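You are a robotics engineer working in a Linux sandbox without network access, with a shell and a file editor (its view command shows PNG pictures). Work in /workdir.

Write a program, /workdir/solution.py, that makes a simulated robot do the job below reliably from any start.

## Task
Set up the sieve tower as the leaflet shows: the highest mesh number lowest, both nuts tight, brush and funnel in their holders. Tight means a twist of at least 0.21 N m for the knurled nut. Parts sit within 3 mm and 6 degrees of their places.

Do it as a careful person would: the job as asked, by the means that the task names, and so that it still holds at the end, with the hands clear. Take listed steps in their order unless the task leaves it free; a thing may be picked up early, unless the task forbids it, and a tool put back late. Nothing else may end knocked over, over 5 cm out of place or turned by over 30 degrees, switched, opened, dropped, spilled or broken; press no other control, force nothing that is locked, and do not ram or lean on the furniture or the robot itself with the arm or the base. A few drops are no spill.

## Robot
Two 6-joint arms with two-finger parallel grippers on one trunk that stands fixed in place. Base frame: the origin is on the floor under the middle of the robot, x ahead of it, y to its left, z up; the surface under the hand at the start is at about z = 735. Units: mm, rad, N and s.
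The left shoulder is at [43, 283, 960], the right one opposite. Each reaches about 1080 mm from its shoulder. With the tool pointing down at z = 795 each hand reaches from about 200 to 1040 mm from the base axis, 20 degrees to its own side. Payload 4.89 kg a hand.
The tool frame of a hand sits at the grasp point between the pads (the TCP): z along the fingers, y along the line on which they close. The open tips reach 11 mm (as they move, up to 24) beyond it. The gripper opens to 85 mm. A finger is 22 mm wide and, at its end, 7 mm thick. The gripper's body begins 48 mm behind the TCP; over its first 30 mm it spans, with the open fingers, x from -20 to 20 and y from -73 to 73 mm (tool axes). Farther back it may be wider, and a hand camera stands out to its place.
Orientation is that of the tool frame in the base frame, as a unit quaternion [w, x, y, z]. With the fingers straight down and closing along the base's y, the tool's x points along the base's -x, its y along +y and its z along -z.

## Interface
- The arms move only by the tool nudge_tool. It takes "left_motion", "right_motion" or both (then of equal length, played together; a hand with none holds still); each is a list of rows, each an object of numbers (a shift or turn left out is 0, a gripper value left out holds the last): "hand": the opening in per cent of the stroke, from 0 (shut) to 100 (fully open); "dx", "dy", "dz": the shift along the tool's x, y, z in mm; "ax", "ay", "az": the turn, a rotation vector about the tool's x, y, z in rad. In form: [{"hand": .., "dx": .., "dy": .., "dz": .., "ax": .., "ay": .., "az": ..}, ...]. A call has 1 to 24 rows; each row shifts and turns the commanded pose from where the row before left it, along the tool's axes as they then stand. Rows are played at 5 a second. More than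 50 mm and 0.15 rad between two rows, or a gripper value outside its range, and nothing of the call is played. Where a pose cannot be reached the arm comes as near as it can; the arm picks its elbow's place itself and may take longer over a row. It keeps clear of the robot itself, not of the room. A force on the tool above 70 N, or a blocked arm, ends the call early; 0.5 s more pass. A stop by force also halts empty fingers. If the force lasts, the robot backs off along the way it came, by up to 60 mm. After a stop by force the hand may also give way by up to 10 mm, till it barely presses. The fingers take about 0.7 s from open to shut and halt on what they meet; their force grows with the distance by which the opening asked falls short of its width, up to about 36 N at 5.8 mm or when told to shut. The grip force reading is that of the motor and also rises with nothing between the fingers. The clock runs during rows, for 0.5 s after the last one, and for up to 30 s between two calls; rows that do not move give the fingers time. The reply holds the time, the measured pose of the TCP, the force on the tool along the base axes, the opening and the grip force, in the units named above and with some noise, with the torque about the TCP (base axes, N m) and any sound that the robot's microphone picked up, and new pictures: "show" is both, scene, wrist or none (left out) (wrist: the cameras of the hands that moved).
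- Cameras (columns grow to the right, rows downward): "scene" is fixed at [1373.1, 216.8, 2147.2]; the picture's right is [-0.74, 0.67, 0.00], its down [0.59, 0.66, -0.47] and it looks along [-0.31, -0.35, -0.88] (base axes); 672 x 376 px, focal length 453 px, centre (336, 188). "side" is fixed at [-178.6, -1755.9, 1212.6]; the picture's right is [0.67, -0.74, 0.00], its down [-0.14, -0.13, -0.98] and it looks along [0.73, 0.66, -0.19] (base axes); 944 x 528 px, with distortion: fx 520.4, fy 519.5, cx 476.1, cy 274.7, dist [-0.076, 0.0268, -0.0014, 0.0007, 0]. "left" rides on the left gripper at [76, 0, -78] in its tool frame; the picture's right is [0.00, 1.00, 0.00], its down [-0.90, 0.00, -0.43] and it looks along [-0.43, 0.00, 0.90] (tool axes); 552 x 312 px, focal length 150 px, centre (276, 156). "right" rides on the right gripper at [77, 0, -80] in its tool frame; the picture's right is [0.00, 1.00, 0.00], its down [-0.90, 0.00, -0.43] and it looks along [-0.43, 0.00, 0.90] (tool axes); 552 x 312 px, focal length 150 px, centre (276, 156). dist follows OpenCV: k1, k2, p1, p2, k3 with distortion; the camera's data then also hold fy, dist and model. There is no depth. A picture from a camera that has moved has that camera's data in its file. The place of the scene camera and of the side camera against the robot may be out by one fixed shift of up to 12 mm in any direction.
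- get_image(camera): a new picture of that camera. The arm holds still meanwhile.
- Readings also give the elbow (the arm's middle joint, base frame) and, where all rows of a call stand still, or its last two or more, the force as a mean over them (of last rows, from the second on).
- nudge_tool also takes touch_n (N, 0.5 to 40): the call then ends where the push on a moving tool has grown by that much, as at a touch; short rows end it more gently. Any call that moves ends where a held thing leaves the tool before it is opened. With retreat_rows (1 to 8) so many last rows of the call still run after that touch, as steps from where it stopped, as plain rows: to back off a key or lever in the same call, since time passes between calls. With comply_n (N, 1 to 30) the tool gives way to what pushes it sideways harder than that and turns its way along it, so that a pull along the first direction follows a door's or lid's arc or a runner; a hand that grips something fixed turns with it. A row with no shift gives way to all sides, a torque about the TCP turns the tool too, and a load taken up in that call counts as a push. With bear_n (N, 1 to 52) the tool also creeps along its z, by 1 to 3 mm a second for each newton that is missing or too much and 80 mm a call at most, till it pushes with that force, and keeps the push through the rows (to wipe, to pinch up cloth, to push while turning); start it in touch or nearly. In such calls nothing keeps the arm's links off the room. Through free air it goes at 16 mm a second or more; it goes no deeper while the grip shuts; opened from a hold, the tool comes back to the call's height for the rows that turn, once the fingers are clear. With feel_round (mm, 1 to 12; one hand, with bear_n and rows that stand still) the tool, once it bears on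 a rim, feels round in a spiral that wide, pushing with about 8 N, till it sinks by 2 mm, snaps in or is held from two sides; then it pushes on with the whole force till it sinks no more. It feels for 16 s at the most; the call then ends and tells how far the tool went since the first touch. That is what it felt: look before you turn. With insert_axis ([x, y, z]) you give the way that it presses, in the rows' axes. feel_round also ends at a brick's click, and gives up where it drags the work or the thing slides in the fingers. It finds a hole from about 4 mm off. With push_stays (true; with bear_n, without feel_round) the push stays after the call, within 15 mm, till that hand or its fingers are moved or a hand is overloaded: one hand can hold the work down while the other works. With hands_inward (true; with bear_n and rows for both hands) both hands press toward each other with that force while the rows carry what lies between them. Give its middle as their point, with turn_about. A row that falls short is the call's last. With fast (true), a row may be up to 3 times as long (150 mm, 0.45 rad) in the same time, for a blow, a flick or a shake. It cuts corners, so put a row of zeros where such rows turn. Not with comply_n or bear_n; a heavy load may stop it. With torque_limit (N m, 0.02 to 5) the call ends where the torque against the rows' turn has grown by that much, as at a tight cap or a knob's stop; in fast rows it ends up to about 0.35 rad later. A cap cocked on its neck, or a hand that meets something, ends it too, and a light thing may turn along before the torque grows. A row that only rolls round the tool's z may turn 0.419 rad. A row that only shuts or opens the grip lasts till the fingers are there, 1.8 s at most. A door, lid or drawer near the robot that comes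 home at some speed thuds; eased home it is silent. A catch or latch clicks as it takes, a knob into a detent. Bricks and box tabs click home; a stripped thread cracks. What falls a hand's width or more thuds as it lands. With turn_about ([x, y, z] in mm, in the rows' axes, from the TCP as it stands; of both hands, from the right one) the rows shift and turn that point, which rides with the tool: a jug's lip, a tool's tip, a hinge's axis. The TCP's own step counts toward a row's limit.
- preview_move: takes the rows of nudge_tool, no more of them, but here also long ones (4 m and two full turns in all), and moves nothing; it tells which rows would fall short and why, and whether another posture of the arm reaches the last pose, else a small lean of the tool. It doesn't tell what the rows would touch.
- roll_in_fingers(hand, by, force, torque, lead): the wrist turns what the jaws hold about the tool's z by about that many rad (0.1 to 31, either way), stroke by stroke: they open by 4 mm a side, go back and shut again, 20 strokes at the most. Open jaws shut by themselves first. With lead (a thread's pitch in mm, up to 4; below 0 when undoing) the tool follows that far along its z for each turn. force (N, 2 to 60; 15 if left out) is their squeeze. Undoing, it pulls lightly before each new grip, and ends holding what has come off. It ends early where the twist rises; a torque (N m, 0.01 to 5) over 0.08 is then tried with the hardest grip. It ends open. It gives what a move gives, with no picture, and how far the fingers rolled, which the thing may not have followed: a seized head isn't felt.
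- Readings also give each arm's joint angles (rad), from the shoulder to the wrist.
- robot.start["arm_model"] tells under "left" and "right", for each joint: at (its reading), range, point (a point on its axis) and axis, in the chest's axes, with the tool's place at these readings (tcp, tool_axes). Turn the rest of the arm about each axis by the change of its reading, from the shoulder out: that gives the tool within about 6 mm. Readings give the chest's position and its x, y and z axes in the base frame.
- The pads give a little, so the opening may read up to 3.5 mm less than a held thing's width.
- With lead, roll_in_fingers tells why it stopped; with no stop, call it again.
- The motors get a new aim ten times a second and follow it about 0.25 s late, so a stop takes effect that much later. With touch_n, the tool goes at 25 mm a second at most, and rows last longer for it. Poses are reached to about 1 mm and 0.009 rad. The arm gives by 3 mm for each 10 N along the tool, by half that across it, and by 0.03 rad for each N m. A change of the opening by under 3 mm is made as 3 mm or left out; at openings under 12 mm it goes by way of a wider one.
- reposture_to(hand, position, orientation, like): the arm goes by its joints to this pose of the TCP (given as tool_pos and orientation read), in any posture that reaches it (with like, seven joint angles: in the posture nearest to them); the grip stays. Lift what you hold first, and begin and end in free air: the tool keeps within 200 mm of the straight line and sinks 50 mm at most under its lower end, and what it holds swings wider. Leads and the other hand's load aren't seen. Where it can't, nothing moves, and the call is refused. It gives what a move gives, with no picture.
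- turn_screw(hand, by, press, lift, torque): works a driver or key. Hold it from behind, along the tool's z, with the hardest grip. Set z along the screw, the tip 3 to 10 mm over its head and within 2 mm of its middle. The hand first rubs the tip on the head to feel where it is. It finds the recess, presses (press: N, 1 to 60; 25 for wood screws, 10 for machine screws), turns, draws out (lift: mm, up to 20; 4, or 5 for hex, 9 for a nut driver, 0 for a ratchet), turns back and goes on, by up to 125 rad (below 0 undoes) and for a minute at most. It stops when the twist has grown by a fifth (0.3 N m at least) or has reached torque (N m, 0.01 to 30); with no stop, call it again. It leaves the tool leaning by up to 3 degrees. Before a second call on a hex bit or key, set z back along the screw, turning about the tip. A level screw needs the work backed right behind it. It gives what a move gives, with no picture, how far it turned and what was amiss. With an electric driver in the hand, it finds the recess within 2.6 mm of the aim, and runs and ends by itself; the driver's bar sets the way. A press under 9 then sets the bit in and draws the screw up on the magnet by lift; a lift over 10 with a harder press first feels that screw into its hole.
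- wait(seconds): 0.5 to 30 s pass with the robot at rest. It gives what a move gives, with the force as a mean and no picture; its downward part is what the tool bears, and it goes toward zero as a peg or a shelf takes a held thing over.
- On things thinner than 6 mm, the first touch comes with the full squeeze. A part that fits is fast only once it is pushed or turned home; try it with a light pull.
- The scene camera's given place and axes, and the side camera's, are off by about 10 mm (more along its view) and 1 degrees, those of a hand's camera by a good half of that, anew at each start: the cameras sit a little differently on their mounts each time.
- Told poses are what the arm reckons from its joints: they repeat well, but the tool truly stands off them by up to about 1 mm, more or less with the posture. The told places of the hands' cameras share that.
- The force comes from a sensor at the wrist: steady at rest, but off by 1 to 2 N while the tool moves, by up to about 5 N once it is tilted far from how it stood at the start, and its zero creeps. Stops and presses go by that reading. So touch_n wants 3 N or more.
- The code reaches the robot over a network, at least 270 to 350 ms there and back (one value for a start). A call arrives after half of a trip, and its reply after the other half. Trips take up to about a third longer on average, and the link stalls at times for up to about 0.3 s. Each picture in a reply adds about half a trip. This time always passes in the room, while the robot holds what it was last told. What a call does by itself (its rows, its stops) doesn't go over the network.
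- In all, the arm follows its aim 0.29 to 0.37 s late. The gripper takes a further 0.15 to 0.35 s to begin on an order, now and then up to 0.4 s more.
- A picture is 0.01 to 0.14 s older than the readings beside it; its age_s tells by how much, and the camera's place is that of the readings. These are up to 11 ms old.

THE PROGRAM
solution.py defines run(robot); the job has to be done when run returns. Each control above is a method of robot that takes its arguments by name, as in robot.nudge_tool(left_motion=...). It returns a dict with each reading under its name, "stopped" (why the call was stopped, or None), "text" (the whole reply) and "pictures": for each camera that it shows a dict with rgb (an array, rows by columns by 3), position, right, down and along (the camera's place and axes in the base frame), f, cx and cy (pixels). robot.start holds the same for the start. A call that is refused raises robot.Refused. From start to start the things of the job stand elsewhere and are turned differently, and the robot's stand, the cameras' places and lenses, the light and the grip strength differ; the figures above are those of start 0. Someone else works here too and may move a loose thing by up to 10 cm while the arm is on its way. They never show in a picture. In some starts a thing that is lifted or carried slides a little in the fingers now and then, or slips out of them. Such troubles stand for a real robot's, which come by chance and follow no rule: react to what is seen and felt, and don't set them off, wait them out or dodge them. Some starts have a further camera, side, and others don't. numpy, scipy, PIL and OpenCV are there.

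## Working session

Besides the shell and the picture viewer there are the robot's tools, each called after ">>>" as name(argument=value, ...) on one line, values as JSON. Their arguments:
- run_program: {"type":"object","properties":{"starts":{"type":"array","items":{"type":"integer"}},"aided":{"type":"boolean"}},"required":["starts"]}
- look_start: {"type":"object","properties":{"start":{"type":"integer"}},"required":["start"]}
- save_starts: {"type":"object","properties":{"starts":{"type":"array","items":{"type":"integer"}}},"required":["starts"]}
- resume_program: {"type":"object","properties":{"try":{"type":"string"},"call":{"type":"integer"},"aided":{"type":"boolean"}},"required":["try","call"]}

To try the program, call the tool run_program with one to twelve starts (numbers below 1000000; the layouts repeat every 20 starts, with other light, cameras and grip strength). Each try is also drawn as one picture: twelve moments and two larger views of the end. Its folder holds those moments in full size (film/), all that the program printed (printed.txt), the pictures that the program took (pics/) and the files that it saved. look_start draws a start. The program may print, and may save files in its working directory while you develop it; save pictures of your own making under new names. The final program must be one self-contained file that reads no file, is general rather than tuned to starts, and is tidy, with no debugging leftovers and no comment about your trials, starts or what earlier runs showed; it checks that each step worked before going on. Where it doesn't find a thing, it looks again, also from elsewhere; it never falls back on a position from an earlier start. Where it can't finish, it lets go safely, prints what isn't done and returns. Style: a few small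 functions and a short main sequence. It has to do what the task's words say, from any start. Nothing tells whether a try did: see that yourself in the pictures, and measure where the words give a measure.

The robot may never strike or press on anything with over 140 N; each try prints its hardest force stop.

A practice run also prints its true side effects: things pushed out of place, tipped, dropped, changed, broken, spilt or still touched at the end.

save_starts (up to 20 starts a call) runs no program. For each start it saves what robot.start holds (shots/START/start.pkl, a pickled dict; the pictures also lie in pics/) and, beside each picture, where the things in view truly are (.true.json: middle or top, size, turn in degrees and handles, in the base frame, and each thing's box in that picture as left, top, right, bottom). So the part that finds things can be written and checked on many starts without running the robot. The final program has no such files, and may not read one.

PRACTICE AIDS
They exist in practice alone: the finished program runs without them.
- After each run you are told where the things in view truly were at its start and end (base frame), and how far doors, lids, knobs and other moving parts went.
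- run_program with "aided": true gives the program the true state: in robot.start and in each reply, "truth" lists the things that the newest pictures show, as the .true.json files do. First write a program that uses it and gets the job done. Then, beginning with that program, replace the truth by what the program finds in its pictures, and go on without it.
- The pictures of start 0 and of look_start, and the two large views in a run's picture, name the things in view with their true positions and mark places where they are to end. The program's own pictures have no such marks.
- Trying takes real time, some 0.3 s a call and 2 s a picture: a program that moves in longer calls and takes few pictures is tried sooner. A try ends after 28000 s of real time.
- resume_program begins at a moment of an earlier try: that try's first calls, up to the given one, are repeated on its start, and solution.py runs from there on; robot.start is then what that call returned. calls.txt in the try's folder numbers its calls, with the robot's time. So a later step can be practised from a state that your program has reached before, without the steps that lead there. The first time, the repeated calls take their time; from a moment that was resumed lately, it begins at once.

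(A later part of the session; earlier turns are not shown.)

>>> run_program(starts=[87,96,93,97,94,91,83,81,89,90,95,98], aided=true)

```text
start 87: the program ran to its end; ended at 3117 s after 1338 calls; force stops 0; side effects: none; picture: runs/022_start87/film.png
truly, at the start (base frame, mm): catch pan middle [296.0, 266.0, 759.0], turned 47.0 degrees; purple sieve middle [426.0, 350.0, 757.0], turned -76.0 degrees; blue sieve middle [327.0, 493.0, 757.0], turned -12.0 degrees; teal sieve middle [520.0, 451.0, 757.0], turned 99.0 degrees; green sieve middle [426.0, 442.0, 757.0], turned -76.0 degrees; yellow sieve middle [301.0, 378.0, 757.0], turned -131.0 degrees; orange sieve middle [522.0, 258.0, 757.0], turned -85.0 degrees; red sieve middle [426.0, 258.0, 757.0], turned -76.0 degrees; sieve lid middle [282.0, 149.0, 758.0], turned -51.0 degrees; clamp bar middle [454.0, -91.0, 752.0], turned 24.0 degrees; rubber buffer middle [419.0, -286.0, 753.0], turned -64.0 degrees; rubber buffer middle [467.0, -248.0, 753.0], turned -54.0 degrees; sieve brush middle [480.0, -207.0, 795.0], turned -90.0 degrees; powder funnel middle [281.0, 60.0, 780.0], turned 123.0 degrees; knurled nut middle [323.0, -271.0, 753.0], turned 24.0 degrees; knurled nut middle [260.0, -208.0, 748.0], turned 96.0 degrees
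truly, at the end (base frame, mm): catch pan middle [476.0, 99.0, 776.0], turned 3.0 degrees; purple sieve middle [476.0, 99.0, 794.0], turned -30.0 degrees; blue sieve middle [476.0, 98.0, 809.0], turned 126.0 degrees; teal sieve middle [476.0, 98.0, 824.0], turned 146.0 degrees; green sieve middle [476.0, 98.0, 838.0], turned -30.0 degrees; yellow sieve middle [476.0, 99.0, 853.0], turned 7.0 degrees; orange sieve middle [476.0, 99.0, 868.0], turned -53.0 degrees; red sieve middle [476.0, 99.0, 883.0], turned -30.0 degrees; sieve lid middle [476.0, 100.0, 900.0], turned -52.0 degrees; clamp bar middle [477.0, 99.0, 918.0], turned 90.0 degrees; rubber buffer middle [476.0, 28.0, 929.0], turned 22.0 degrees; rubber buffer middle [476.0, 168.0, 929.0], turned 0.0 degrees; sieve brush middle [419.0, 164.0, 811.0], turned -91.0 degrees; powder funnel middle [420.0, 33.0, 796.0], turned 123.0 degrees; knurled nut middle [476.0, 28.0, 942.0], turned 10.0 degrees; knurled nut middle [476.0, 168.0, 942.0], turned -22.0 degrees
sieve 325: the sieve 325 is not seen between the fingers
left nut: the left nut cannot be set down as it is held
left nut: the left nut did not come tight
The sieve tower is set up.

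start 96: the program ran to its end; ended at 2771 s after 1203 calls; force stops 0; side effects: none; picture: runs/022_start96/film.png
truly, at the start (base frame, mm): catch pan middle [367.0, 189.0, 759.0], turned -36.0 degrees; purple sieve middle [476.0, 300.0, 757.0], turned -76.0 degrees; blue sieve middle [627.0, 315.0, 757.0], turned 109.0 degrees; teal sieve middle [380.0, 300.0, 757.0], turned -85.0 degrees; green sieve middle [486.0, 421.0, 757.0], turned 19.0 degrees; yellow sieve middle [393.0, 440.0, 757.0], turned -174.0 degrees; orange sieve middle [572.0, 208.0, 757.0], turned -85.0 degrees; red sieve middle [476.0, 208.0, 757.0], turned -76.0 degrees; sieve lid middle [317.0, 1.0, 756.0], turned 48.0 degrees; clamp bar middle [306.0, -186.0, 740.0], turned -92.0 degrees; rubber buffer middle [426.0, -347.0, 753.0], turned 33.0 degrees; rubber buffer middle [362.0, -279.0, 753.0], turned 43.0 degrees; sieve brush middle [530.0, -257.0, 795.0], turned -90.0 degrees; powder funnel middle [495.0, -113.0, 780.0], turned -152.0 degrees; knurled nut middle [343.0, -328.0, 753.0], turned -104.0 degrees; knurled nut middle [403.0, -121.0, 753.0], turned -175.0 degrees
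truly, at the end (base frame, mm): catch pan middle [526.0, 49.0, 776.0], turned 8.0 degrees; purple sieve middle [526.0, 49.0, 794.0], turned -30.0 degrees; blue sieve middle [526.0, 49.0, 809.0], turned 154.0 degrees; teal sieve middle [526.0, 49.0, 824.0], turned -33.0 degrees; green sieve middle [526.0, 49.0, 838.0], turned 64.0 degrees; yellow sieve middle [526.0, 49.0, 853.0], turned -127.0 degrees; orange sieve middle [526.0, 49.0, 868.0], turned -38.0 degrees; red sieve middle [526.0, 49.0, 883.0], turned 0.0 degrees; sieve lid middle [526.0, 48.0, 900.0], turned 90.0 degrees; clamp bar middle [526.0, 49.0, 918.0], turned -90.0 degrees; rubber buffer middle [526.0, -22.0, 929.0], turned 113.0 degrees; rubber buffer middle [526.0, 118.0, 929.0], turned 143.0 degrees; sieve brush middle [530.0, -257.0, 795.0], turned -90.0 degrees; powder funnel middle [466.0, -130.0, 760.0], turned 73.0 degrees; knurled nut middle [526.0, 118.0, 942.0], turned -81.0 degrees; knurled nut middle [526.0, -22.0, 942.0], turned 170.0 degrees
sieve 40: stopped in row 7 (left hand): the held thing left the tool; the commanded pose is now the measured one
funnel: stopped in row 6 (right hand): the held thing left the tool; the commanded pose is now the measured one
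Stopped: the funnel was not found
Not done: funnel, brush

start 93: the program ran to its end; ended at 2579 s after 1111 calls; force stops 0; side effects: none; picture: runs/022_start93/film.png
truly, at the start (base frame, mm): catch pan middle [377.0, 237.0, 759.0], turned -94.0 degrees; purple sieve middle [617.0, 446.0, 757.0], turned 153.0 degrees; blue sieve middle [508.0, 339.0, 757.0], turned -89.0 degrees; teal sieve middle [355.0, 333.0, 757.0], turned 75.0 degrees; green sieve middle [520.0, 481.0, 757.0], turned 31.0 degrees; yellow sieve middle [377.0, 505.0, 755.0], turned -170.0 degrees; orange sieve middle [600.0, 253.0, 757.0], turned 134.0 degrees; red sieve middle [453.0, 264.0, 757.0], turned -177.0 degrees; sieve lid middle [472.0, -55.0, 758.0], turned 167.0 degrees; clamp bar middle [581.0, -195.0, 752.0], turned 89.0 degrees; rubber buffer middle [485.0, -224.0, 753.0], turned 168.0 degrees; rubber buffer middle [313.0, -147.0, 745.0], turned -89.0 degrees; sieve brush middle [530.0, -207.0, 795.0], turned -90.0 degrees; powder funnel middle [603.0, -52.0, 780.0], turned -90.0 degrees; knurled nut middle [454.0, -297.0, 753.0], turned -118.0 degrees; knurled nut middle [328.0, -272.0, 753.0], turned 140.0 degrees
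truly, at the end (base frame, mm): catch pan middle [526.0, 97.0, 776.0], turned -48.0 degrees; purple sieve middle [526.0, 98.0, 794.0], turned 110.0 degrees; blue sieve middle [526.0, 98.0, 809.0], turned -42.0 degrees; teal sieve middle [526.0, 98.0, 824.0], turned 122.0 degrees; green sieve middle [527.0, 98.0, 838.0], turned 77.0 degrees; yellow sieve middle [526.0, 98.0, 853.0], turned -30.0 degrees; orange sieve middle [526.0, 98.0, 868.0], turned -180.0 degrees; red sieve middle [526.0, 98.0, 883.0], turned -130.0 degrees; sieve lid middle [526.0, 98.0, 900.0], turned -147.0 degrees; clamp bar middle [526.0, 98.0, 918.0], turned 90.0 degrees; rubber buffer middle [526.0, 27.0, 929.0], turned -113.0 degrees; rubber buffer middle [526.0, 167.0, 929.0], turned -23.0 degrees; sieve brush middle [469.0, 164.0, 811.0], turned -91.0 degrees; powder funnel middle [470.0, 32.0, 796.0], turned -142.0 degrees; knurled nut middle [526.0, 168.0, 942.0], turned -125.0 degrees; knurled nut middle [526.0, 28.0, 942.0], turned 173.0 degrees
The sieve tower is set up.

start 97: the program ran to its end; ended at 2373 s after 1085 calls; force stops 0; side effects: none; picture: runs/022_start97/film.png
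truly, at the start (base frame, mm): catch pan middle [394.0, -22.0, 759.0], turned 1.0 degrees; purple sieve middle [465.0, 274.0, 757.0], turned -34.0 degrees; blue sieve middle [619.0, 337.0, 757.0], turned -70.0 degrees; teal sieve middle [380.0, 300.0, 757.0], turned -85.0 degrees; green sieve middle [451.0, 392.0, 757.0], turned 1.0 degrees; yellow sieve middle [339.0, 435.0, 757.0], turned -127.0 degrees; orange sieve middle [572.0, 208.0, 757.0], turned -85.0 degrees; red sieve middle [403.0, 56.0, 757.0], turned -1.0 degrees; sieve lid middle [380.0, -112.0, 758.0], turned -90.0 degrees; clamp bar middle [475.0, -173.0, 752.0], turned 103.0 degrees; rubber buffer middle [382.0, -342.0, 753.0], turned 66.0 degrees; rubber buffer middle [312.0, -173.0, 745.0], turned 90.0 degrees; sieve brush middle [530.0, -257.0, 795.0], turned -90.0 degrees; powder funnel middle [603.0, -102.0, 780.0], turned -90.0 degrees; knurled nut middle [577.0, -251.0, 753.0], turned -168.0 degrees; knurled nut middle [420.0, -299.0, 753.0], turned -99.0 degrees
truly, at the end (base frame, mm): catch pan middle [526.0, 48.0, 776.0], turned 1.0 degrees; purple sieve middle [526.0, 48.0, 794.0], turned 12.0 degrees; blue sieve middle [526.0, 48.0, 809.0], turned -25.0 degrees; teal sieve middle [527.0, 48.0, 824.0], turned -38.0 degrees; green sieve middle [527.0, 49.0, 838.0], turned 47.0 degrees; yellow sieve middle [526.0, 49.0, 853.0], turned -79.0 degrees; orange sieve middle [526.0, 48.0, 868.0], turned -54.0 degrees; red sieve middle [525.0, 48.0, 883.0], turned 45.0 degrees; sieve lid middle [526.0, 49.0, 900.0], turned -45.0 degrees; clamp bar middle [526.0, 47.0, 918.0], turned -90.0 degrees; rubber buffer middle [526.0, -22.0, 929.0], turned 157.0 degrees; rubber buffer middle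 [526.0, 118.0, 929.0], turned -113.0 degrees; sieve brush middle [470.0, 115.0, 811.0], turned -89.0 degrees; powder funnel middle [470.0, -18.0, 796.0], turned -147.0 degrees; knurled nut middle [526.0, 118.0, 942.0], turned -126.0 degrees; knurled nut middle [526.0, -22.0, 942.0], turned -115.0 degrees
The sieve tower is set up.

start 94: the program ran to its end; ended at 2447 s after 1013 calls; force stops 0; side effects: none; picture: runs/022_start94/film.png
truly, at the start (base frame, mm): catch pan middle [466.0, 199.0, 759.0], turned 2.0 degrees; purple sieve middle [476.0, 300.0, 757.0], turned -76.0 degrees; blue sieve middle [585.0, 386.0, 757.0], turned -61.0 degrees; teal sieve middle [380.0, 300.0, 757.0], turned -85.0 degrees; green sieve middle [572.0, 292.0, 757.0], turned 154.0 degrees; yellow sieve middle [348.0, 440.0, 757.0], turned -175.0 degrees; orange sieve middle [572.0, 208.0, 757.0], turned -85.0 degrees; red sieve middle [366.0, 91.0, 757.0], turned 158.0 degrees; sieve lid middle [310.0, -39.0, 754.0], turned 101.0 degrees; clamp bar middle [431.0, -150.0, 752.0], turned 3.0 degrees; rubber buffer middle [628.0, -283.0, 753.0], turned -10.0 degrees; rubber buffer middle [411.0, -316.0, 753.0], turned 114.0 degrees; sieve brush middle [530.0, -257.0, 795.0], turned -90.0 degrees; powder funnel middle [563.0, -107.0, 780.0], turned -114.0 degrees; knurled nut middle [613.0, -193.0, 753.0], turned -102.0 degrees; knurled nut middle [316.0, -161.0, 748.0], turned -111.0 degrees
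truly, at the end (base frame, mm): catch pan middle [526.0, 48.0, 776.0], turned 78.0 degrees; purple sieve middle [527.0, 47.0, 794.0], turned -119.0 degrees; blue sieve middle [527.0, 47.0, 809.0], turned -14.0 degrees; teal sieve middle [527.0, 46.0, 824.0], turned -38.0 degrees; green sieve middle [527.0, 46.0, 838.0], turned -158.0 degrees; yellow sieve middle [526.0, 46.0, 853.0], turned -128.0 degrees; orange sieve middle [527.0, 46.0, 868.0], turned -55.0 degrees; red sieve middle [527.0, 46.0, 883.0], turned -156.0 degrees; sieve lid middle [526.0, 46.0, 900.0], turned 146.0 degrees; clamp bar middle [527.0, 47.0, 918.0], turned 90.0 degrees; rubber buffer middle [526.0, 118.0, 929.0], turned 156.0 degrees; rubber buffer middle [526.0, -22.0, 929.0], turned -157.0 degrees; sieve brush middle [471.0, 114.0, 811.0], turned -90.0 degrees; powder funnel middle [470.0, -18.0, 796.0], turned -158.0 degrees; knurled nut middle [526.0, -22.0, 942.0], turned -97.0 degrees; knurled nut middle [526.0, 118.0, 942.0], turned -47.0 degrees
The sieve tower is set up.

start 91: the program ran to its end; ended at 62 s after 36 calls; force stops 0; side effects: none; picture: runs/022_start91/film.png
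truly, at the start (base frame, mm): catch pan middle [652.0, 118.0, 759.0], turned 143.0 degrees; purple sieve middle [680.0, 434.0, 757.0], turned 78.0 degrees; blue sieve middle [872.0, 300.0, 757.0], turned -110.0 degrees; teal sieve middle [654.0, 306.0, 757.0], turned -152.0 degrees; green sieve middle [774.0, 332.0, 757.0], turned 34.0 degrees; yellow sieve middle [870.0, 435.0, 757.0], turned 44.0 degrees; orange sieve middle [726.0, 219.0, 757.0], turned -10.0 degrees; red sieve middle [671.0, -25.0, 757.0], turned 24.0 degrees; sieve lid middle [680.0, -112.0, 758.0], turned -90.0 degrees; clamp bar middle [717.0, -349.0, 752.0], turned 77.0 degrees; rubber buffer middle [814.0, -314.0, 753.0], turned 63.0 degrees; rubber buffer middle [890.0, -267.0, 753.0], turned 142.0 degrees; sieve brush middle [830.0, -257.0, 795.0], turned -90.0 degrees; powder funnel middle [903.0, -102.0, 780.0], turned -90.0 degrees; knurled nut middle [917.0, -216.0, 753.0], turned 76.0 degrees; knurled nut middle [617.0, -260.0, 749.0], turned -29.0 degrees
truly, at the end (base frame, mm): catch pan middle [652.0, 118.0, 759.0], turned 143.0 degrees; purple sieve middle [680.0, 434.0, 757.0], turned 78.0 degrees; blue sieve middle [872.0, 300.0, 757.0], turned -110.0 degrees; teal sieve middle [654.0, 306.0, 757.0], turned -152.0 degrees; green sieve middle [774.0, 332.0, 757.0], turned 34.0 degrees; yellow sieve middle [870.0, 435.0, 757.0], turned 44.0 degrees; orange sieve middle [726.0, 219.0, 757.0], turned -10.0 degrees; red sieve middle [671.0, -25.0, 757.0], turned 24.0 degrees; sieve lid middle [680.0, -112.0, 758.0], turned -90.0 degrees; clamp bar middle [717.0, -349.0, 752.0], turned 77.0 degrees; rubber buffer middle [814.0, -314.0, 753.0], turned 63.0 degrees; rubber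 buffer middle [890.0, -267.0, 753.0], turned 142.0 degrees; sieve brush middle [830.0, -257.0, 795.0], turned -90.0 degrees; powder funnel middle [903.0, -102.0, 780.0], turned -90.0 degrees; knurled nut middle [917.0, -216.0, 753.0], turned 76.0 degrees; knurled nut middle [617.0, -260.0, 749.0], turned -29.0 degrees
Stopped: the stand could not be measured
Not done: catch pan, sieve 325, sieve 200, sieve 150, sieve 100, sieve 80, sieve 60, sieve 40, lid, clamp bar, right buffer, left buffer, right nut, left nut, funnel, brush

start 83: the program ran to its end; ended at 2387 s after 1051 calls; force stops 0; side effects: none; picture: runs/022_start83/film.png
truly, at the start (base frame, mm): catch pan middle [437.0, 276.0, 759.0], turned 101.0 degrees; purple sieve middle [601.0, 400.0, 757.0], turned -96.0 degrees; blue sieve middle [365.0, 499.0, 754.0], turned 37.0 degrees; teal sieve middle [397.0, 376.0, 757.0], turned -72.0 degrees; green sieve middle [567.0, 533.0, 757.0], turned 120.0 degrees; yellow sieve middle [471.0, 490.0, 757.0], turned 126.0 degrees; orange sieve middle [653.0, 300.0, 757.0], turned 154.0 degrees; red sieve middle [526.0, 308.0, 757.0], turned -76.0 degrees; sieve lid middle [385.0, 76.0, 758.0], turned -118.0 degrees; clamp bar middle [517.0, -54.0, 752.0], turned -103.0 degrees; rubber buffer middle [427.0, -202.0, 753.0], turned 117.0 degrees; rubber buffer middle [563.0, -226.0, 753.0], turned -104.0 degrees; sieve brush middle [580.0, -157.0, 795.0], turned -90.0 degrees; powder funnel middle [633.0, -4.0, 780.0], turned -124.0 degrees; knurled nut middle [402.0, -28.0, 753.0], turned -12.0 degrees; knurled nut middle [450.0, -105.0, 753.0], turned -40.0 degrees
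truly, at the end (base frame, mm): catch pan middle [577.0, 148.0, 776.0], turned 57.0 degrees; purple sieve middle [577.0, 149.0, 794.0], turned -51.0 degrees; blue sieve middle [577.0, 149.0, 809.0], turned -24.0 degrees; teal sieve middle [576.0, 149.0, 824.0], turned -26.0 degrees; green sieve middle [576.0, 148.0, 838.0], turned 166.0 degrees; yellow sieve middle [576.0, 148.0, 853.0], turned 173.0 degrees; orange sieve middle [576.0, 148.0, 868.0], turned -160.0 degrees; red sieve middle [576.0, 148.0, 883.0], turned -29.0 degrees; sieve lid middle [577.0, 149.0, 900.0], turned -73.0 degrees; clamp bar middle [576.0, 148.0, 918.0], turned -90.0 degrees; rubber buffer middle [576.0, 217.0, 929.0], turned -158.0 degrees; rubber buffer middle [577.0, 78.0, 929.0], turned -45.0 degrees; sieve brush middle [519.0, 214.0, 811.0], turned -34.0 degrees; powder funnel middle [520.0, 83.0, 796.0], turned -169.0 degrees; knurled nut middle [576.0, 218.0, 942.0], turned -37.0 degrees; knurled nut middle [576.0, 78.0, 942.0], turned -54.0 degrees
brush: stopped in row 5 (right hand): the held thing left the tool; the commanded pose is now the measured one
The sieve tower is set up.

start 81: the program ran to its end; ended at 2550 s after 1076 calls; force stops 0; side effects: none; picture: runs/022_start81/film.png
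truly, at the start (base frame, mm): catch pan middle [552.0, 169.0, 759.0], turned 165.0 degrees; purple sieve middle [774.0, 424.0, 757.0], turned -146.0 degrees; blue sieve middle [844.0, 318.0, 757.0], turned 17.0 degrees; teal sieve middle [547.0, 313.0, 757.0], turned -149.0 degrees; green sieve middle [660.0, 413.0, 757.0], turned 28.0 degrees; yellow sieve middle [515.0, 410.0, 754.0], turned 153.0 degrees; orange sieve middle [772.0, 208.0, 757.0], turned -85.0 degrees; red sieve middle [676.0, 208.0, 757.0], turned -76.0 degrees; sieve lid middle [526.0, 62.0, 758.0], turned -53.0 degrees; clamp bar middle [662.0, -332.0, 752.0], turned -93.0 degrees; rubber buffer middle [606.0, -381.0, 741.0], turned -107.0 degrees; rubber buffer middle [772.0, -246.0, 753.0], turned 18.0 degrees; sieve brush middle [730.0, -257.0, 795.0], turned -90.0 degrees; powder funnel middle [803.0, -102.0, 780.0], turned -90.0 degrees; knurled nut middle [718.0, -330.0, 753.0], turned -123.0 degrees; knurled nut middle [592.0, -260.0, 753.0], turned -25.0 degrees
truly, at the end (base frame, mm): catch pan middle [726.0, 47.0, 776.0], turned 120.0 degrees; purple sieve middle [727.0, 48.0, 794.0], turned -100.0 degrees; blue sieve middle [727.0, 48.0, 809.0], turned -27.0 degrees; teal sieve middle [727.0, 48.0, 824.0], turned -101.0 degrees; green sieve middle [727.0, 48.0, 838.0], turned 74.0 degrees; yellow sieve middle [727.0, 48.0, 853.0], turned -164.0 degrees; orange sieve middle [727.0, 48.0, 868.0], turned -53.0 degrees; red sieve middle [727.0, 48.0, 883.0], turned -29.0 degrees; sieve lid middle [727.0, 48.0, 900.0], turned -8.0 degrees; clamp bar middle [726.0, 48.0, 918.0], turned -90.0 degrees; rubber buffer middle [726.0, -22.0, 929.0], turned 42.0 degrees; rubber buffer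 middle [727.0, 118.0, 929.0], turned 158.0 degrees; sieve brush middle [670.0, 114.0, 811.0], turned -90.0 degrees; powder funnel middle [670.0, -18.0, 796.0], turned -144.0 degrees; knurled nut middle [726.0, 118.0, 942.0], turned -172.0 degrees; knurled nut middle [726.0, -22.0, 942.0], turned -36.0 degrees
The sieve tower is set up.

start 89: the program ran to its end; ended at 2390 s after 1061 calls; force stops 0; side effects: none; picture: runs/022_start89/film.png
truly, at the start (base frame, mm): catch pan middle [450.0, 175.0, 759.0], turned 19.0 degrees; purple sieve middle [576.0, 300.0, 757.0], turned -76.0 degrees; blue sieve middle [696.0, 292.0, 757.0], turned 80.0 degrees; teal sieve middle [684.0, 382.0, 757.0], turned -148.0 degrees; green sieve middle [574.0, 433.0, 757.0], turned 99.0 degrees; yellow sieve middle [486.0, 428.0, 757.0], turned 164.0 degrees; orange sieve middle [492.0, 3.0, 757.0], turned -105.0 degrees; red sieve middle [576.0, 208.0, 757.0], turned -76.0 degrees; sieve lid middle [449.0, -98.0, 758.0], turned -144.0 degrees; clamp bar middle [708.0, -305.0, 752.0], turned -77.0 degrees; rubber buffer middle [615.0, -324.0, 753.0], turned 104.0 degrees; rubber buffer middle [520.0, -250.0, 753.0], turned 4.0 degrees; sieve brush middle [630.0, -257.0, 795.0], turned -90.0 degrees; powder funnel middle [554.0, -102.0, 780.0], turned -96.0 degrees; knurled nut middle [435.0, -211.0, 753.0], turned 14.0 degrees; knurled nut middle [667.0, -158.0, 753.0], turned -26.0 degrees
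truly, at the end (base frame, mm): catch pan middle [626.0, 49.0, 776.0], turned 65.0 degrees; purple sieve middle [626.0, 49.0, 794.0], turned -30.0 degrees; blue sieve middle [626.0, 50.0, 809.0], turned 127.0 degrees; teal sieve middle [626.0, 49.0, 824.0], turned -100.0 degrees; green sieve middle [626.0, 49.0, 838.0], turned 117.0 degrees; yellow sieve middle [626.0, 48.0, 853.0], turned -149.0 degrees; orange sieve middle [626.0, 48.0, 868.0], turned -59.0 degrees; red sieve middle [627.0, 47.0, 883.0], turned -31.0 degrees; sieve lid middle [627.0, 47.0, 900.0], turned -101.0 degrees; clamp bar middle [626.0, 49.0, 918.0], turned 90.0 degrees; rubber buffer middle [626.0, -22.0, 929.0], turned 158.0 degrees; rubber buffer middle [626.0, 119.0, 929.0], turned 92.0 degrees; sieve brush middle [570.0, 114.0, 811.0], turned -90.0 degrees; powder funnel middle [570.0, -18.0, 796.0], turned -95.0 degrees; knurled nut middle [626.0, -22.0, 942.0], turned 54.0 degrees; knurled nut middle [626.0, 118.0, 942.0], turned -56.0 degrees
The sieve tower is set up.

start 90: the program ran to its end; ended at 2564 s after 1116 calls; force stops 0; side effects: none; picture: runs/022_start90/film.png
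truly, at the start (base frame, mm): catch pan middle [436.0, 184.0, 759.0], turned -55.0 degrees; purple sieve middle [526.0, 300.0, 757.0], turned -76.0 degrees; blue sieve middle [680.0, 312.0, 757.0], turned -134.0 degrees; teal sieve middle [430.0, 300.0, 757.0], turned -85.0 degrees; green sieve middle [608.0, 403.0, 757.0], turned -96.0 degrees; yellow sieve middle [378.0, 455.0, 755.0], turned -176.0 degrees; orange sieve middle [622.0, 208.0, 757.0], turned -85.0 degrees; red sieve middle [437.0, 38.0, 757.0], turned -94.0 degrees; sieve lid middle [389.0, -85.0, 758.0], turned -131.0 degrees; clamp bar middle [510.0, -202.0, 752.0], turned -86.0 degrees; rubber buffer middle [407.0, -191.0, 753.0], turned -15.0 degrees; rubber buffer middle [618.0, -238.0, 753.0], turned -58.0 degrees; sieve brush middle [580.0, -257.0, 795.0], turned -90.0 degrees; powder funnel middle [653.0, -102.0, 780.0], turned -90.0 degrees; knurled nut middle [614.0, -313.0, 753.0], turned 130.0 degrees; knurled nut middle [667.0, -237.0, 753.0], turned -176.0 degrees
truly, at the end (base frame, mm): catch pan middle [576.0, 47.0, 776.0], turned -8.0 degrees; purple sieve middle [576.0, 47.0, 794.0], turned -120.0 degrees; blue sieve middle [577.0, 46.0, 809.0], turned -89.0 degrees; teal sieve middle [576.0, 46.0, 824.0], turned -37.0 degrees; green sieve middle [576.0, 47.0, 838.0], turned -49.0 degrees; yellow sieve middle [576.0, 48.0, 853.0], turned 118.0 degrees; orange sieve middle [576.0, 48.0, 868.0], turned -39.0 degrees; red sieve middle [576.0, 48.0, 883.0], turned -48.0 degrees; sieve lid middle [576.0, 48.0, 900.0], turned -85.0 degrees; clamp bar middle [576.0, 49.0, 918.0], turned 90.0 degrees; rubber buffer middle [576.0, -22.0, 929.0], turned 68.0 degrees; rubber buffer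 middle [576.0, 118.0, 929.0], turned 92.0 degrees; sieve brush middle [520.0, 114.0, 811.0], turned -90.0 degrees; powder funnel middle [520.0, -18.0, 796.0], turned -149.0 degrees; knurled nut middle [577.0, 118.0, 942.0], turned 132.0 degrees; knurled nut middle [576.0, -22.0, 942.0], turned -160.0 degrees
The sieve tower is set up.

start 95: the program ran to its end; ended at 2319 s after 986 calls; force stops 0; side effects: none; picture: runs/022_start95/film.png
truly, at the start (base frame, mm): catch pan middle [348.0, 37.0, 759.0], turned 125.0 degrees; purple sieve middle [476.0, 300.0, 757.0], turned -76.0 degrees; blue sieve middle [575.0, 367.0, 757.0], turned -172.0 degrees; teal sieve middle [375.0, 269.0, 757.0], turned -54.0 degrees; green sieve middle [402.0, 386.0, 757.0], turned -71.0 degrees; yellow sieve middle [317.0, 389.0, 754.0], turned -87.0 degrees; orange sieve middle [572.0, 208.0, 757.0], turned -85.0 degrees; red sieve middle [476.0, 208.0, 757.0], turned -76.0 degrees; sieve lid middle [342.0, -107.0, 758.0], turned 55.0 degrees; clamp bar middle [460.0, -202.0, 752.0], turned -86.0 degrees; rubber buffer middle [508.0, -154.0, 753.0], turned -58.0 degrees; rubber buffer middle [561.0, -323.0, 753.0], turned -150.0 degrees; sieve brush middle [530.0, -257.0, 795.0], turned -90.0 degrees; powder funnel middle [603.0, -102.0, 780.0], turned -90.0 degrees; knurled nut middle [603.0, -172.0, 753.0], turned 81.0 degrees; knurled nut middle [615.0, -276.0, 753.0], turned -141.0 degrees
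truly, at the end (base frame, mm): catch pan middle [526.0, 48.0, 776.0], turned 171.0 degrees; purple sieve middle [526.0, 48.0, 794.0], turned -31.0 degrees; blue sieve middle [527.0, 48.0, 809.0], turned -126.0 degrees; teal sieve middle [526.0, 48.0, 824.0], turned -8.0 degrees; green sieve middle [526.0, 48.0, 838.0], turned -25.0 degrees; yellow sieve middle [526.0, 48.0, 853.0], turned -116.0 degrees; orange sieve middle [526.0, 48.0, 868.0], turned -40.0 degrees; red sieve middle [526.0, 49.0, 883.0], turned -30.0 degrees; sieve lid middle [526.0, 48.0, 900.0], turned 101.0 degrees; clamp bar middle [527.0, 48.0, 918.0], turned 90.0 degrees; rubber buffer middle [526.0, -22.0, 929.0], turned 30.0 degrees; rubber buffer middle [527.0, 118.0, 929.0], turned -45.0 degrees; sieve brush middle [470.0, 114.0, 811.0], turned -90.0 degrees; powder funnel middle [470.0, -18.0, 796.0], turned -145.0 degrees; knurled nut middle [526.0, -22.0, 942.0], turned -3.0 degrees; knurled nut middle [526.0, 118.0, 942.0], turned 178.0 degrees
The sieve tower is set up.

start 98: the program ran to its end; ended at 2396 s after 1062 calls; force stops 0; side effects: none; picture: runs/022_start98/film.png
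truly, at the start (base frame, mm): catch pan middle [447.0, 18.0, 759.0], turned -174.0 degrees; purple sieve middle [527.0, 412.0, 757.0], turned 91.0 degrees; blue sieve middle [698.0, 502.0, 757.0], turned 143.0 degrees; teal sieve middle [437.0, 413.0, 757.0], turned -117.0 degrees; green sieve middle [701.0, 400.0, 757.0], turned -113.0 degrees; yellow sieve middle [456.0, 520.0, 757.0], turned -127.0 degrees; orange sieve middle [672.0, 308.0, 757.0], turned -85.0 degrees; red sieve middle [446.0, 276.0, 757.0], turned -104.0 degrees; sieve lid middle [416.0, 123.0, 756.0], turned -118.0 degrees; clamp bar middle [560.0, -102.0, 752.0], turned -86.0 degrees; rubber buffer middle [459.0, -189.0, 753.0], turned 149.0 degrees; rubber buffer middle [710.0, -78.0, 753.0], turned 175.0 degrees; sieve brush middle [630.0, -157.0, 795.0], turned -90.0 degrees; powder funnel middle [703.0, -2.0, 780.0], turned -90.0 degrees; knurled nut middle [607.0, -72.0, 753.0], turned -9.0 degrees; knurled nut middle [666.0, -227.0, 753.0], turned 35.0 degrees
truly, at the end (base frame, mm): catch pan middle [626.0, 149.0, 776.0], turned 142.0 degrees; purple sieve middle [625.0, 148.0, 794.0], turned 137.0 degrees; blue sieve middle [626.0, 149.0, 809.0], turned -172.0 degrees; teal sieve middle [626.0, 149.0, 824.0], turned -71.0 degrees; green sieve middle [626.0, 149.0, 838.0], turned -67.0 degrees; yellow sieve middle [626.0, 149.0, 853.0], turned -81.0 degrees; orange sieve middle [625.0, 148.0, 868.0], turned -39.0 degrees; red sieve middle [625.0, 148.0, 883.0], turned -59.0 degrees; sieve lid middle [624.0, 148.0, 900.0], turned -170.0 degrees; clamp bar middle [626.0, 149.0, 918.0], turned -90.0 degrees; rubber buffer middle [626.0, 79.0, 929.0], turned 67.0 degrees; rubber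 buffer middle [625.0, 218.0, 929.0], turned 129.0 degrees; sieve brush middle [569.0, 214.0, 811.0], turned -59.0 degrees; powder funnel middle [569.0, 82.0, 796.0], turned -149.0 degrees; knurled nut middle [626.0, 78.0, 942.0], turned 11.0 degrees; knurled nut middle [626.0, 218.0, 942.0], turned 36.0 degrees
brush: the brush is not seen between the fingers
The sieve tower is set up.
```

```bash
cd /workdir; wc -l src/*; cat src/a_model.py
```

```text
  266 src/a_model.py
  270 src/b_vision.py
  163 src/c_arm.py
  539 src/d_job.py
 1238 total
"""Builds the sieve tower: pan, sieves, lid, clamp bar, buffers, nuts, funnel and brush.

Lengths are in mm and angles in rad. Poses are 4 x 4 matrices. Unless named otherwise they are
given in the board's frame: its origin lies on the floor under the middle of the stand's ring, as
the stand is first found; x points away from the robot, y along the two rods to the left, z up.
"""
import contextlib
import itertools
import math
from dataclasses import dataclass, field

import cv2
import numpy as np
from numpy.linalg import inv, norm
from scipy.ndimage import maximum_filter1d
from scipy.spatial import ConvexHull
from scipy.spatial.distance import cdist
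from scipy.spatial.transform import Rotation

# ---------------------------------------------------------------- the work place and the parts

TABLE_TOP, TABLE_EDGE = 735, -245
BOARD = (-201, 119, -400, 400, 735, 747)      # boxes: x from, x to, y from, y to, z from, z to
PLATE = (-78, 46, -100, 100, 747, 763)
LABEL = (-70.7, -49.2, -42.6, 42.6, 763, 763)
BAR = (-86, 86, -12, 12, 0, 10)
ROD_Y, ROD_TOP = 70, 950
HOLDER_X, HOLDER_Y, HOLDER_TOP = -56, 66, 792.5
SOCKETS = ((4, -304.6), (77, -149.6))         # wooden, fixed to the board
WALL_Y, LEAFLET_X = 550, 150
PITCH, TWIST = 1.25, .35                      # of the nuts; the twist (N m) lies safely over the 0.21 asked for
BOARD_RGB = np.array([0.56, 0.47, 0.40])      # under neutral light


@dataclass(eq=False)
class Kind:
    profile: list         # (radius, height) round the part's own axis; None for the bar
    width: float          # between the pads
    band: tuple           # the heights between which the pads may take it
    depth: float          # how far it goes down into or over its seat
    play: float = 3       # a touch that is less than this above the seat counts as seated
    pitches: tuple = (0,)  # how the hand may lean against the axis when it sets it there
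    squeeze: float = 0    # the opening that holds it, in per cent
    leeway: float = 7     # how much higher than planned the fingers may take it
    two_way: bool = False  # the same upside down
    floor: tuple = (0, 0)  # radius and height of the floor of its hollow
    tinted: float = 0     # the height from which it shows its own colour
    lying: float = 1.57   # its tilt when it lies on its side
    sure: float = .5      # the likeness in near pictures from which it counts as seen


PAN = Kind([(0, 0), (29.5, 0), (29.5, 25), (26.7, 25)], 59, (10, 25), 6, floor=(26.7, 4), sure=.54)
SIEVE = Kind([(26, 0), (26, 5), (29.5, 5), (29.5, 20), (26.5, 20)], 59, (6.5, 20), 5, floor=(26.5, 5.3))
LID = Kind([(26, 0), (26, 5), (29.5, 5), (29.5, 11), (13, 11), (13, 23), (0, 23)], 26, (12.5, 23), 5,
           pitches=(0, .2, -.2))
CLAMP = Kind(None, 24, (2, 10), 37, 8, leeway=4, two_way=True)
BUFFER = Kind([(5, 0), (11, 0), (11, 12), (5, 12)], 22, (2, 12), 27, 2.5, squeeze=18, two_way=True, sure=.4)
NUT = Kind([(3.3, 0), (14, 0), (14, 13), (3.3, 13)], 28, (2.5, 13), 15, 10, sure=.42)
FUNNEL = Kind([(3.5, 0), (3.5, 32), (21.5, 56), (21.5, 66), (20, 66), (0, 66)], 44, (44, 66), 30, 10,
              (-.5, -.7, -.9), tinted=62, lying=1.25, sure=.38)
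BRUSH = Kind([(6, 0), (6, 76), (7.7, 95.5), (0, 95.5)], 12, (35, 70), 30, 10,
             (-.5, -.7, -.9), leeway=11, tinted=76, lying=1.55, sure=.35)
ANY_PITCH = (0, .2, -.2, .4, -.4, .6, -.6, 1, -1, 1.57, -1.57)

# Colours: hue (degrees), saturation and brightness, each from and to.
METAL = ((-180, 360), (0, .16), (.2, 9))
RUBBER = ((-180, 360), (0, .4), (0, .3))
BRASS = ((33, 58), (.4, 1), (.15, 9))
BRISTLE = ((-30, 40), (0, .5), (0, .4))
DARK_METAL = ((-180, 360), (0, .22), (0, .7))
MESHES = {325: ((252, 325), (.2, 1), (.1, 9)),    # purple
          200: ((203, 245), (.22, 1), (.1, 9)),   # blue
          150: ((160, 198), (.22, 1), (.1, 9)),   # teal
          100: ((80, 152), (.2, 1), (.1, 9)),     # green
          80: ((36, 62), (.4, 1), (.1, 9)),       # yellow
          60: ((13, 30), (.45, 1), (.1, 9)),      # orange
          40: ((-20, 11), (.33, 1), (.1, 9))}     # red


@dataclass(eq=False)
class Part:
    name: str
    kind: Kind
    colour: tuple
    goal: np.ndarray      # the pose in which it is to end
    pose: np.ndarray = None   # of the middle of its foot, as last known
    placed: bool = False
    misses: list = field(default_factory=list)    # where it was looked for in vain


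def parts_in_order():
    """The parts in the leaflet's order."""
    sieves = [Part(f'sieve {mesh}', SIEVE, MESHES[mesh], frame((0, 0, 783.5 + 15 * level)))
              for level, mesh in enumerate(sorted(MESHES, reverse=True))]
    return [Part('catch pan', PAN, METAL, frame((0, 0, 763.5))), *sieves,
            Part('lid', LID, METAL, frame((0, 0, 888.5))),
            Part('clamp bar', CLAMP, METAL, frame((0, 0, 913)) @ yawed(math.pi / 2)),
            Part('right buffer', BUFFER, RUBBER, frame((0, -ROD_Y, 923))),
            Part('left buffer', BUFFER, RUBBER, frame((0, ROD_Y, 923))),
            Part('right nut', NUT, BRASS, frame((0, -ROD_Y, 935))),
            Part('left nut', NUT, BRASS, frame((0, ROD_Y, 935))),
            Part('funnel', FUNNEL, DARK_METAL, frame((HOLDER_X, -HOLDER_Y, 763))),
            Part('brush', BRUSH, BRISTLE, frame((HOLDER_X, HOLDER_Y, 763)))]


class Trouble(Exception):
    """A step did not work as meant."""


# ---------------------------------------------------------------- geometry

UP = np.array([0., 0., 1.])
DOWN = np.diag([-1., 1., -1., 1.])            # the fingers down, closing along y


def frame(place=(0, 0, 0), turn=(0, 0, 0)):
    pose = np.eye(4)
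    pose[:3, :3] = cv2.Rodrigues(np.array(turn, float))[0]
    pose[:3, 3] = place
    return pose


def apply(pose, points):
    return points @ pose[:3, :3].T + pose[:3, 3]


def unit(vectors):
    return vectors / (norm(vectors, axis=-1, keepdims=True) + 1e-9)


def yawed(angle):
    return frame(turn=(0, 0, angle))


def pitched(angle):
    return frame(turn=(0, angle, 0))


def around(tilt, count, arc=2 * math.pi):
    """Turns that tilt a thing alike, towards so many sides."""
    return [yawed(arc * i / count) @ pitched(tilt) for i in range(count)]


def raised(pose, height):
    return frame(UP * height) @ pose


def tilt_of(pose):
    return math.acos(min(1, max(-1, pose[2, 2])))


def inside(box, points, margin=0):
    x, y = points[..., 0], points[..., 1]
    return (x > box[0] - margin) & (x < box[1] + margin) & (y > box[2] - margin) & (y < box[3] + margin)


def ground(points, margin=0):
    """The height of the plate, the board or the table under the points."""
    return np.where(inside(PLATE, points, margin), PLATE[5],
                    np.where(inside(BOARD, points, margin), BOARD[5], TABLE_TOP))


def corners(box):
    return np.array(list(itertools.product(box[:2], box[2:4], box[4:])), float)


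def segment(a, b, count):
    """Points on a line, as rows of place and direction."""
    a, b = np.array(a, float), np.array(b, float)
    places = a + (np.arange(count)[:, None] + .5) / count * (b - a)
    return np.hstack([places, np.tile(unit(b - a), (count, 1))])


def circle(radius, centre):
    """Points on a level circle, as rows of place and direction."""
    angles = np.linspace(0, 2 * math.pi, int(10 + 1.2 * radius), endpoint=False)
    cos, sin, zero = np.cos(angles), np.sin(angles), 0 * angles
    return np.stack([centre[0] + radius * cos, centre[1] + radius * sin, centre[2] + zero, -sin, cos, zero], 1)


def box_edges(box, eye, spacing, inner=True):
    """The level edges of a box that the eye sees; without inner, only those of its outline."""
    ends = corners(box)[[0, 4, 6, 2], :2]
    edges = []
    for a, b in zip(ends, np.roll(ends, -1, 0)):
        facing = box[4] < box[5] and (eye[:2] - a) @ [b[1] - a[1], a[0] - b[0]] > 0
        heights = [box[4]] * int(facing) + [box[5]] * int(inner or not facing)
        edges += [segment((*a, z), (*b, z), int(norm(b - a) / spacing) + 1) for z in heights]
    return np.vstack(edges)


def unhidden(kind, rows, eye):
    """The rows whose places the turned body does not hide from the eye."""
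    rays = rows[:, None, :3] + np.geomspace(1.5, 70, 14)[:, None] * unit(eye - rows[:, :3])[:, None]
    radii, heights = np.transpose(kind.profile)
    out, up = norm(rays[..., :2], axis=-1), rays[..., 2]
    hollow = (out < kind.floor[0]) & (up > kind.floor[1])
    return rows[(hollow | (out > np.interp(up, heights, radii, left=0, right=0) - .4)).all(1)]


def outline(kind, eye):
    """The edges of a part that the eye sees, in the part's frame."""
    if kind.profile is None:
        return np.vstack([box_edges(BAR, eye, 6)] + [circle(5, (x, 0, BAR[5])) for x in (-ROD_Y, ROD_Y)])
    edges = [circle(r, (0, 0, z)) for r, z in [*kind.profile, kind.floor] if r]
    for (r0, z0), (r1, z1) in zip(kind.profile, kind.profile[1:]):
        if z1 - z0 > 4:
            graze = (r0 + (r1 - r0) * (eye[2] - z0) / (z1 - z0)) / (norm(eye[:2]) + 1e-9)
            for sign in (1, -1) if abs(graze) < .9 else ():
                angle = math.atan2(eye[1], eye[0]) + sign * math.acos(graze)
                out = np.array([math.cos(angle), math.sin(angle)])
                edges.append(segment((*r0 * out, z0), (*r1 * out, z1), int((z1 - z0) / 4)))
    return unhidden(kind, np.vstack(edges), eye)


def skin(kind, eye):
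    """Points on the coloured faces of a part that the eye sees, in the part's frame."""
    if kind.profile is None:
        return np.array([(x, y, BAR[5]) for x in np.linspace(-80, 80, 7) for y in (-7, 7)])
    rows = np.vstack([circle((r0 + r1) / 2, (0, 0, (z0 + z1) / 2))[::2]
                      for (r0, z0), (r1, z1) in zip(kind.profile, kind.profile[1:]) if z0 >= kind.tinted])
    seen = unhidden(kind, rows, eye)
    return (seen if len(seen) else rows)[:, :3]


def hull(kind):
    """Points that enclose a part, in its frame."""
    if kind.profile is None:
        return np.array(list(itertools.product(np.linspace(BAR[0], BAR[1], 13), BAR[2:4], BAR[4:])))
    return np.vstack([circle(r, (0, 0, z))[::2, :3] for r, z in kind.profile])


def middle(kind):
    return UP * hull(kind)[:, 2].max() / 2


def flipped(kind):
    """The turn that sets a part on its head in the same place."""
    return frame(2 * middle(kind)) @ pitched(math.pi)


def centre_of(part):
    return apply(part.pose, middle(part.kind))


def stand_edges(eye, detail=True, board=False):
    edges = [box_edges(PLATE, eye, 10)] + [box_edges(BOARD, eye, 20, inner=False)] * board
    if detail:
        edges += [box_edges(LABEL, eye, 7), circle(34, (0, 0, 768.5))]
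        edges += [circle(r, (HOLDER_X, y, HOLDER_TOP)) for r, y in ((10.5, HOLDER_Y), (9.3, -HOLDER_Y))]
    return np.vstack(edges)


def tip_reach(opening):
    """How far the finger tips stand beyond the TCP."""
    return 24.2 - 13 * (max(opening - 10, 0) / 75) ** 2.2


def gripper_blocks(opening):
    """The corners of the blocks that the fingers and the body fill in the tool frame, the pads first."""
    half, tip = opening / 2, tip_reach(opening)
    cuts = [(11, half, half + 7, tip), (11, half, half + 9, tip - 28), (15, half, half + 27, tip - 44),
            (20, min(half, 25), 65 + opening / 10, -62), (20, 0, 66, -85)]      # x, y from, y to, z
    fingers = [[(sx * x, side * y, z) for x, *ys, z in pair for sx in (1, -1) for y in ys]
               for pair in zip(cuts, cuts[1:]) for side in (1, -1)]
    return np.array(fingers + [corners((-21, 21, -40, 40, -80, -48))])
```

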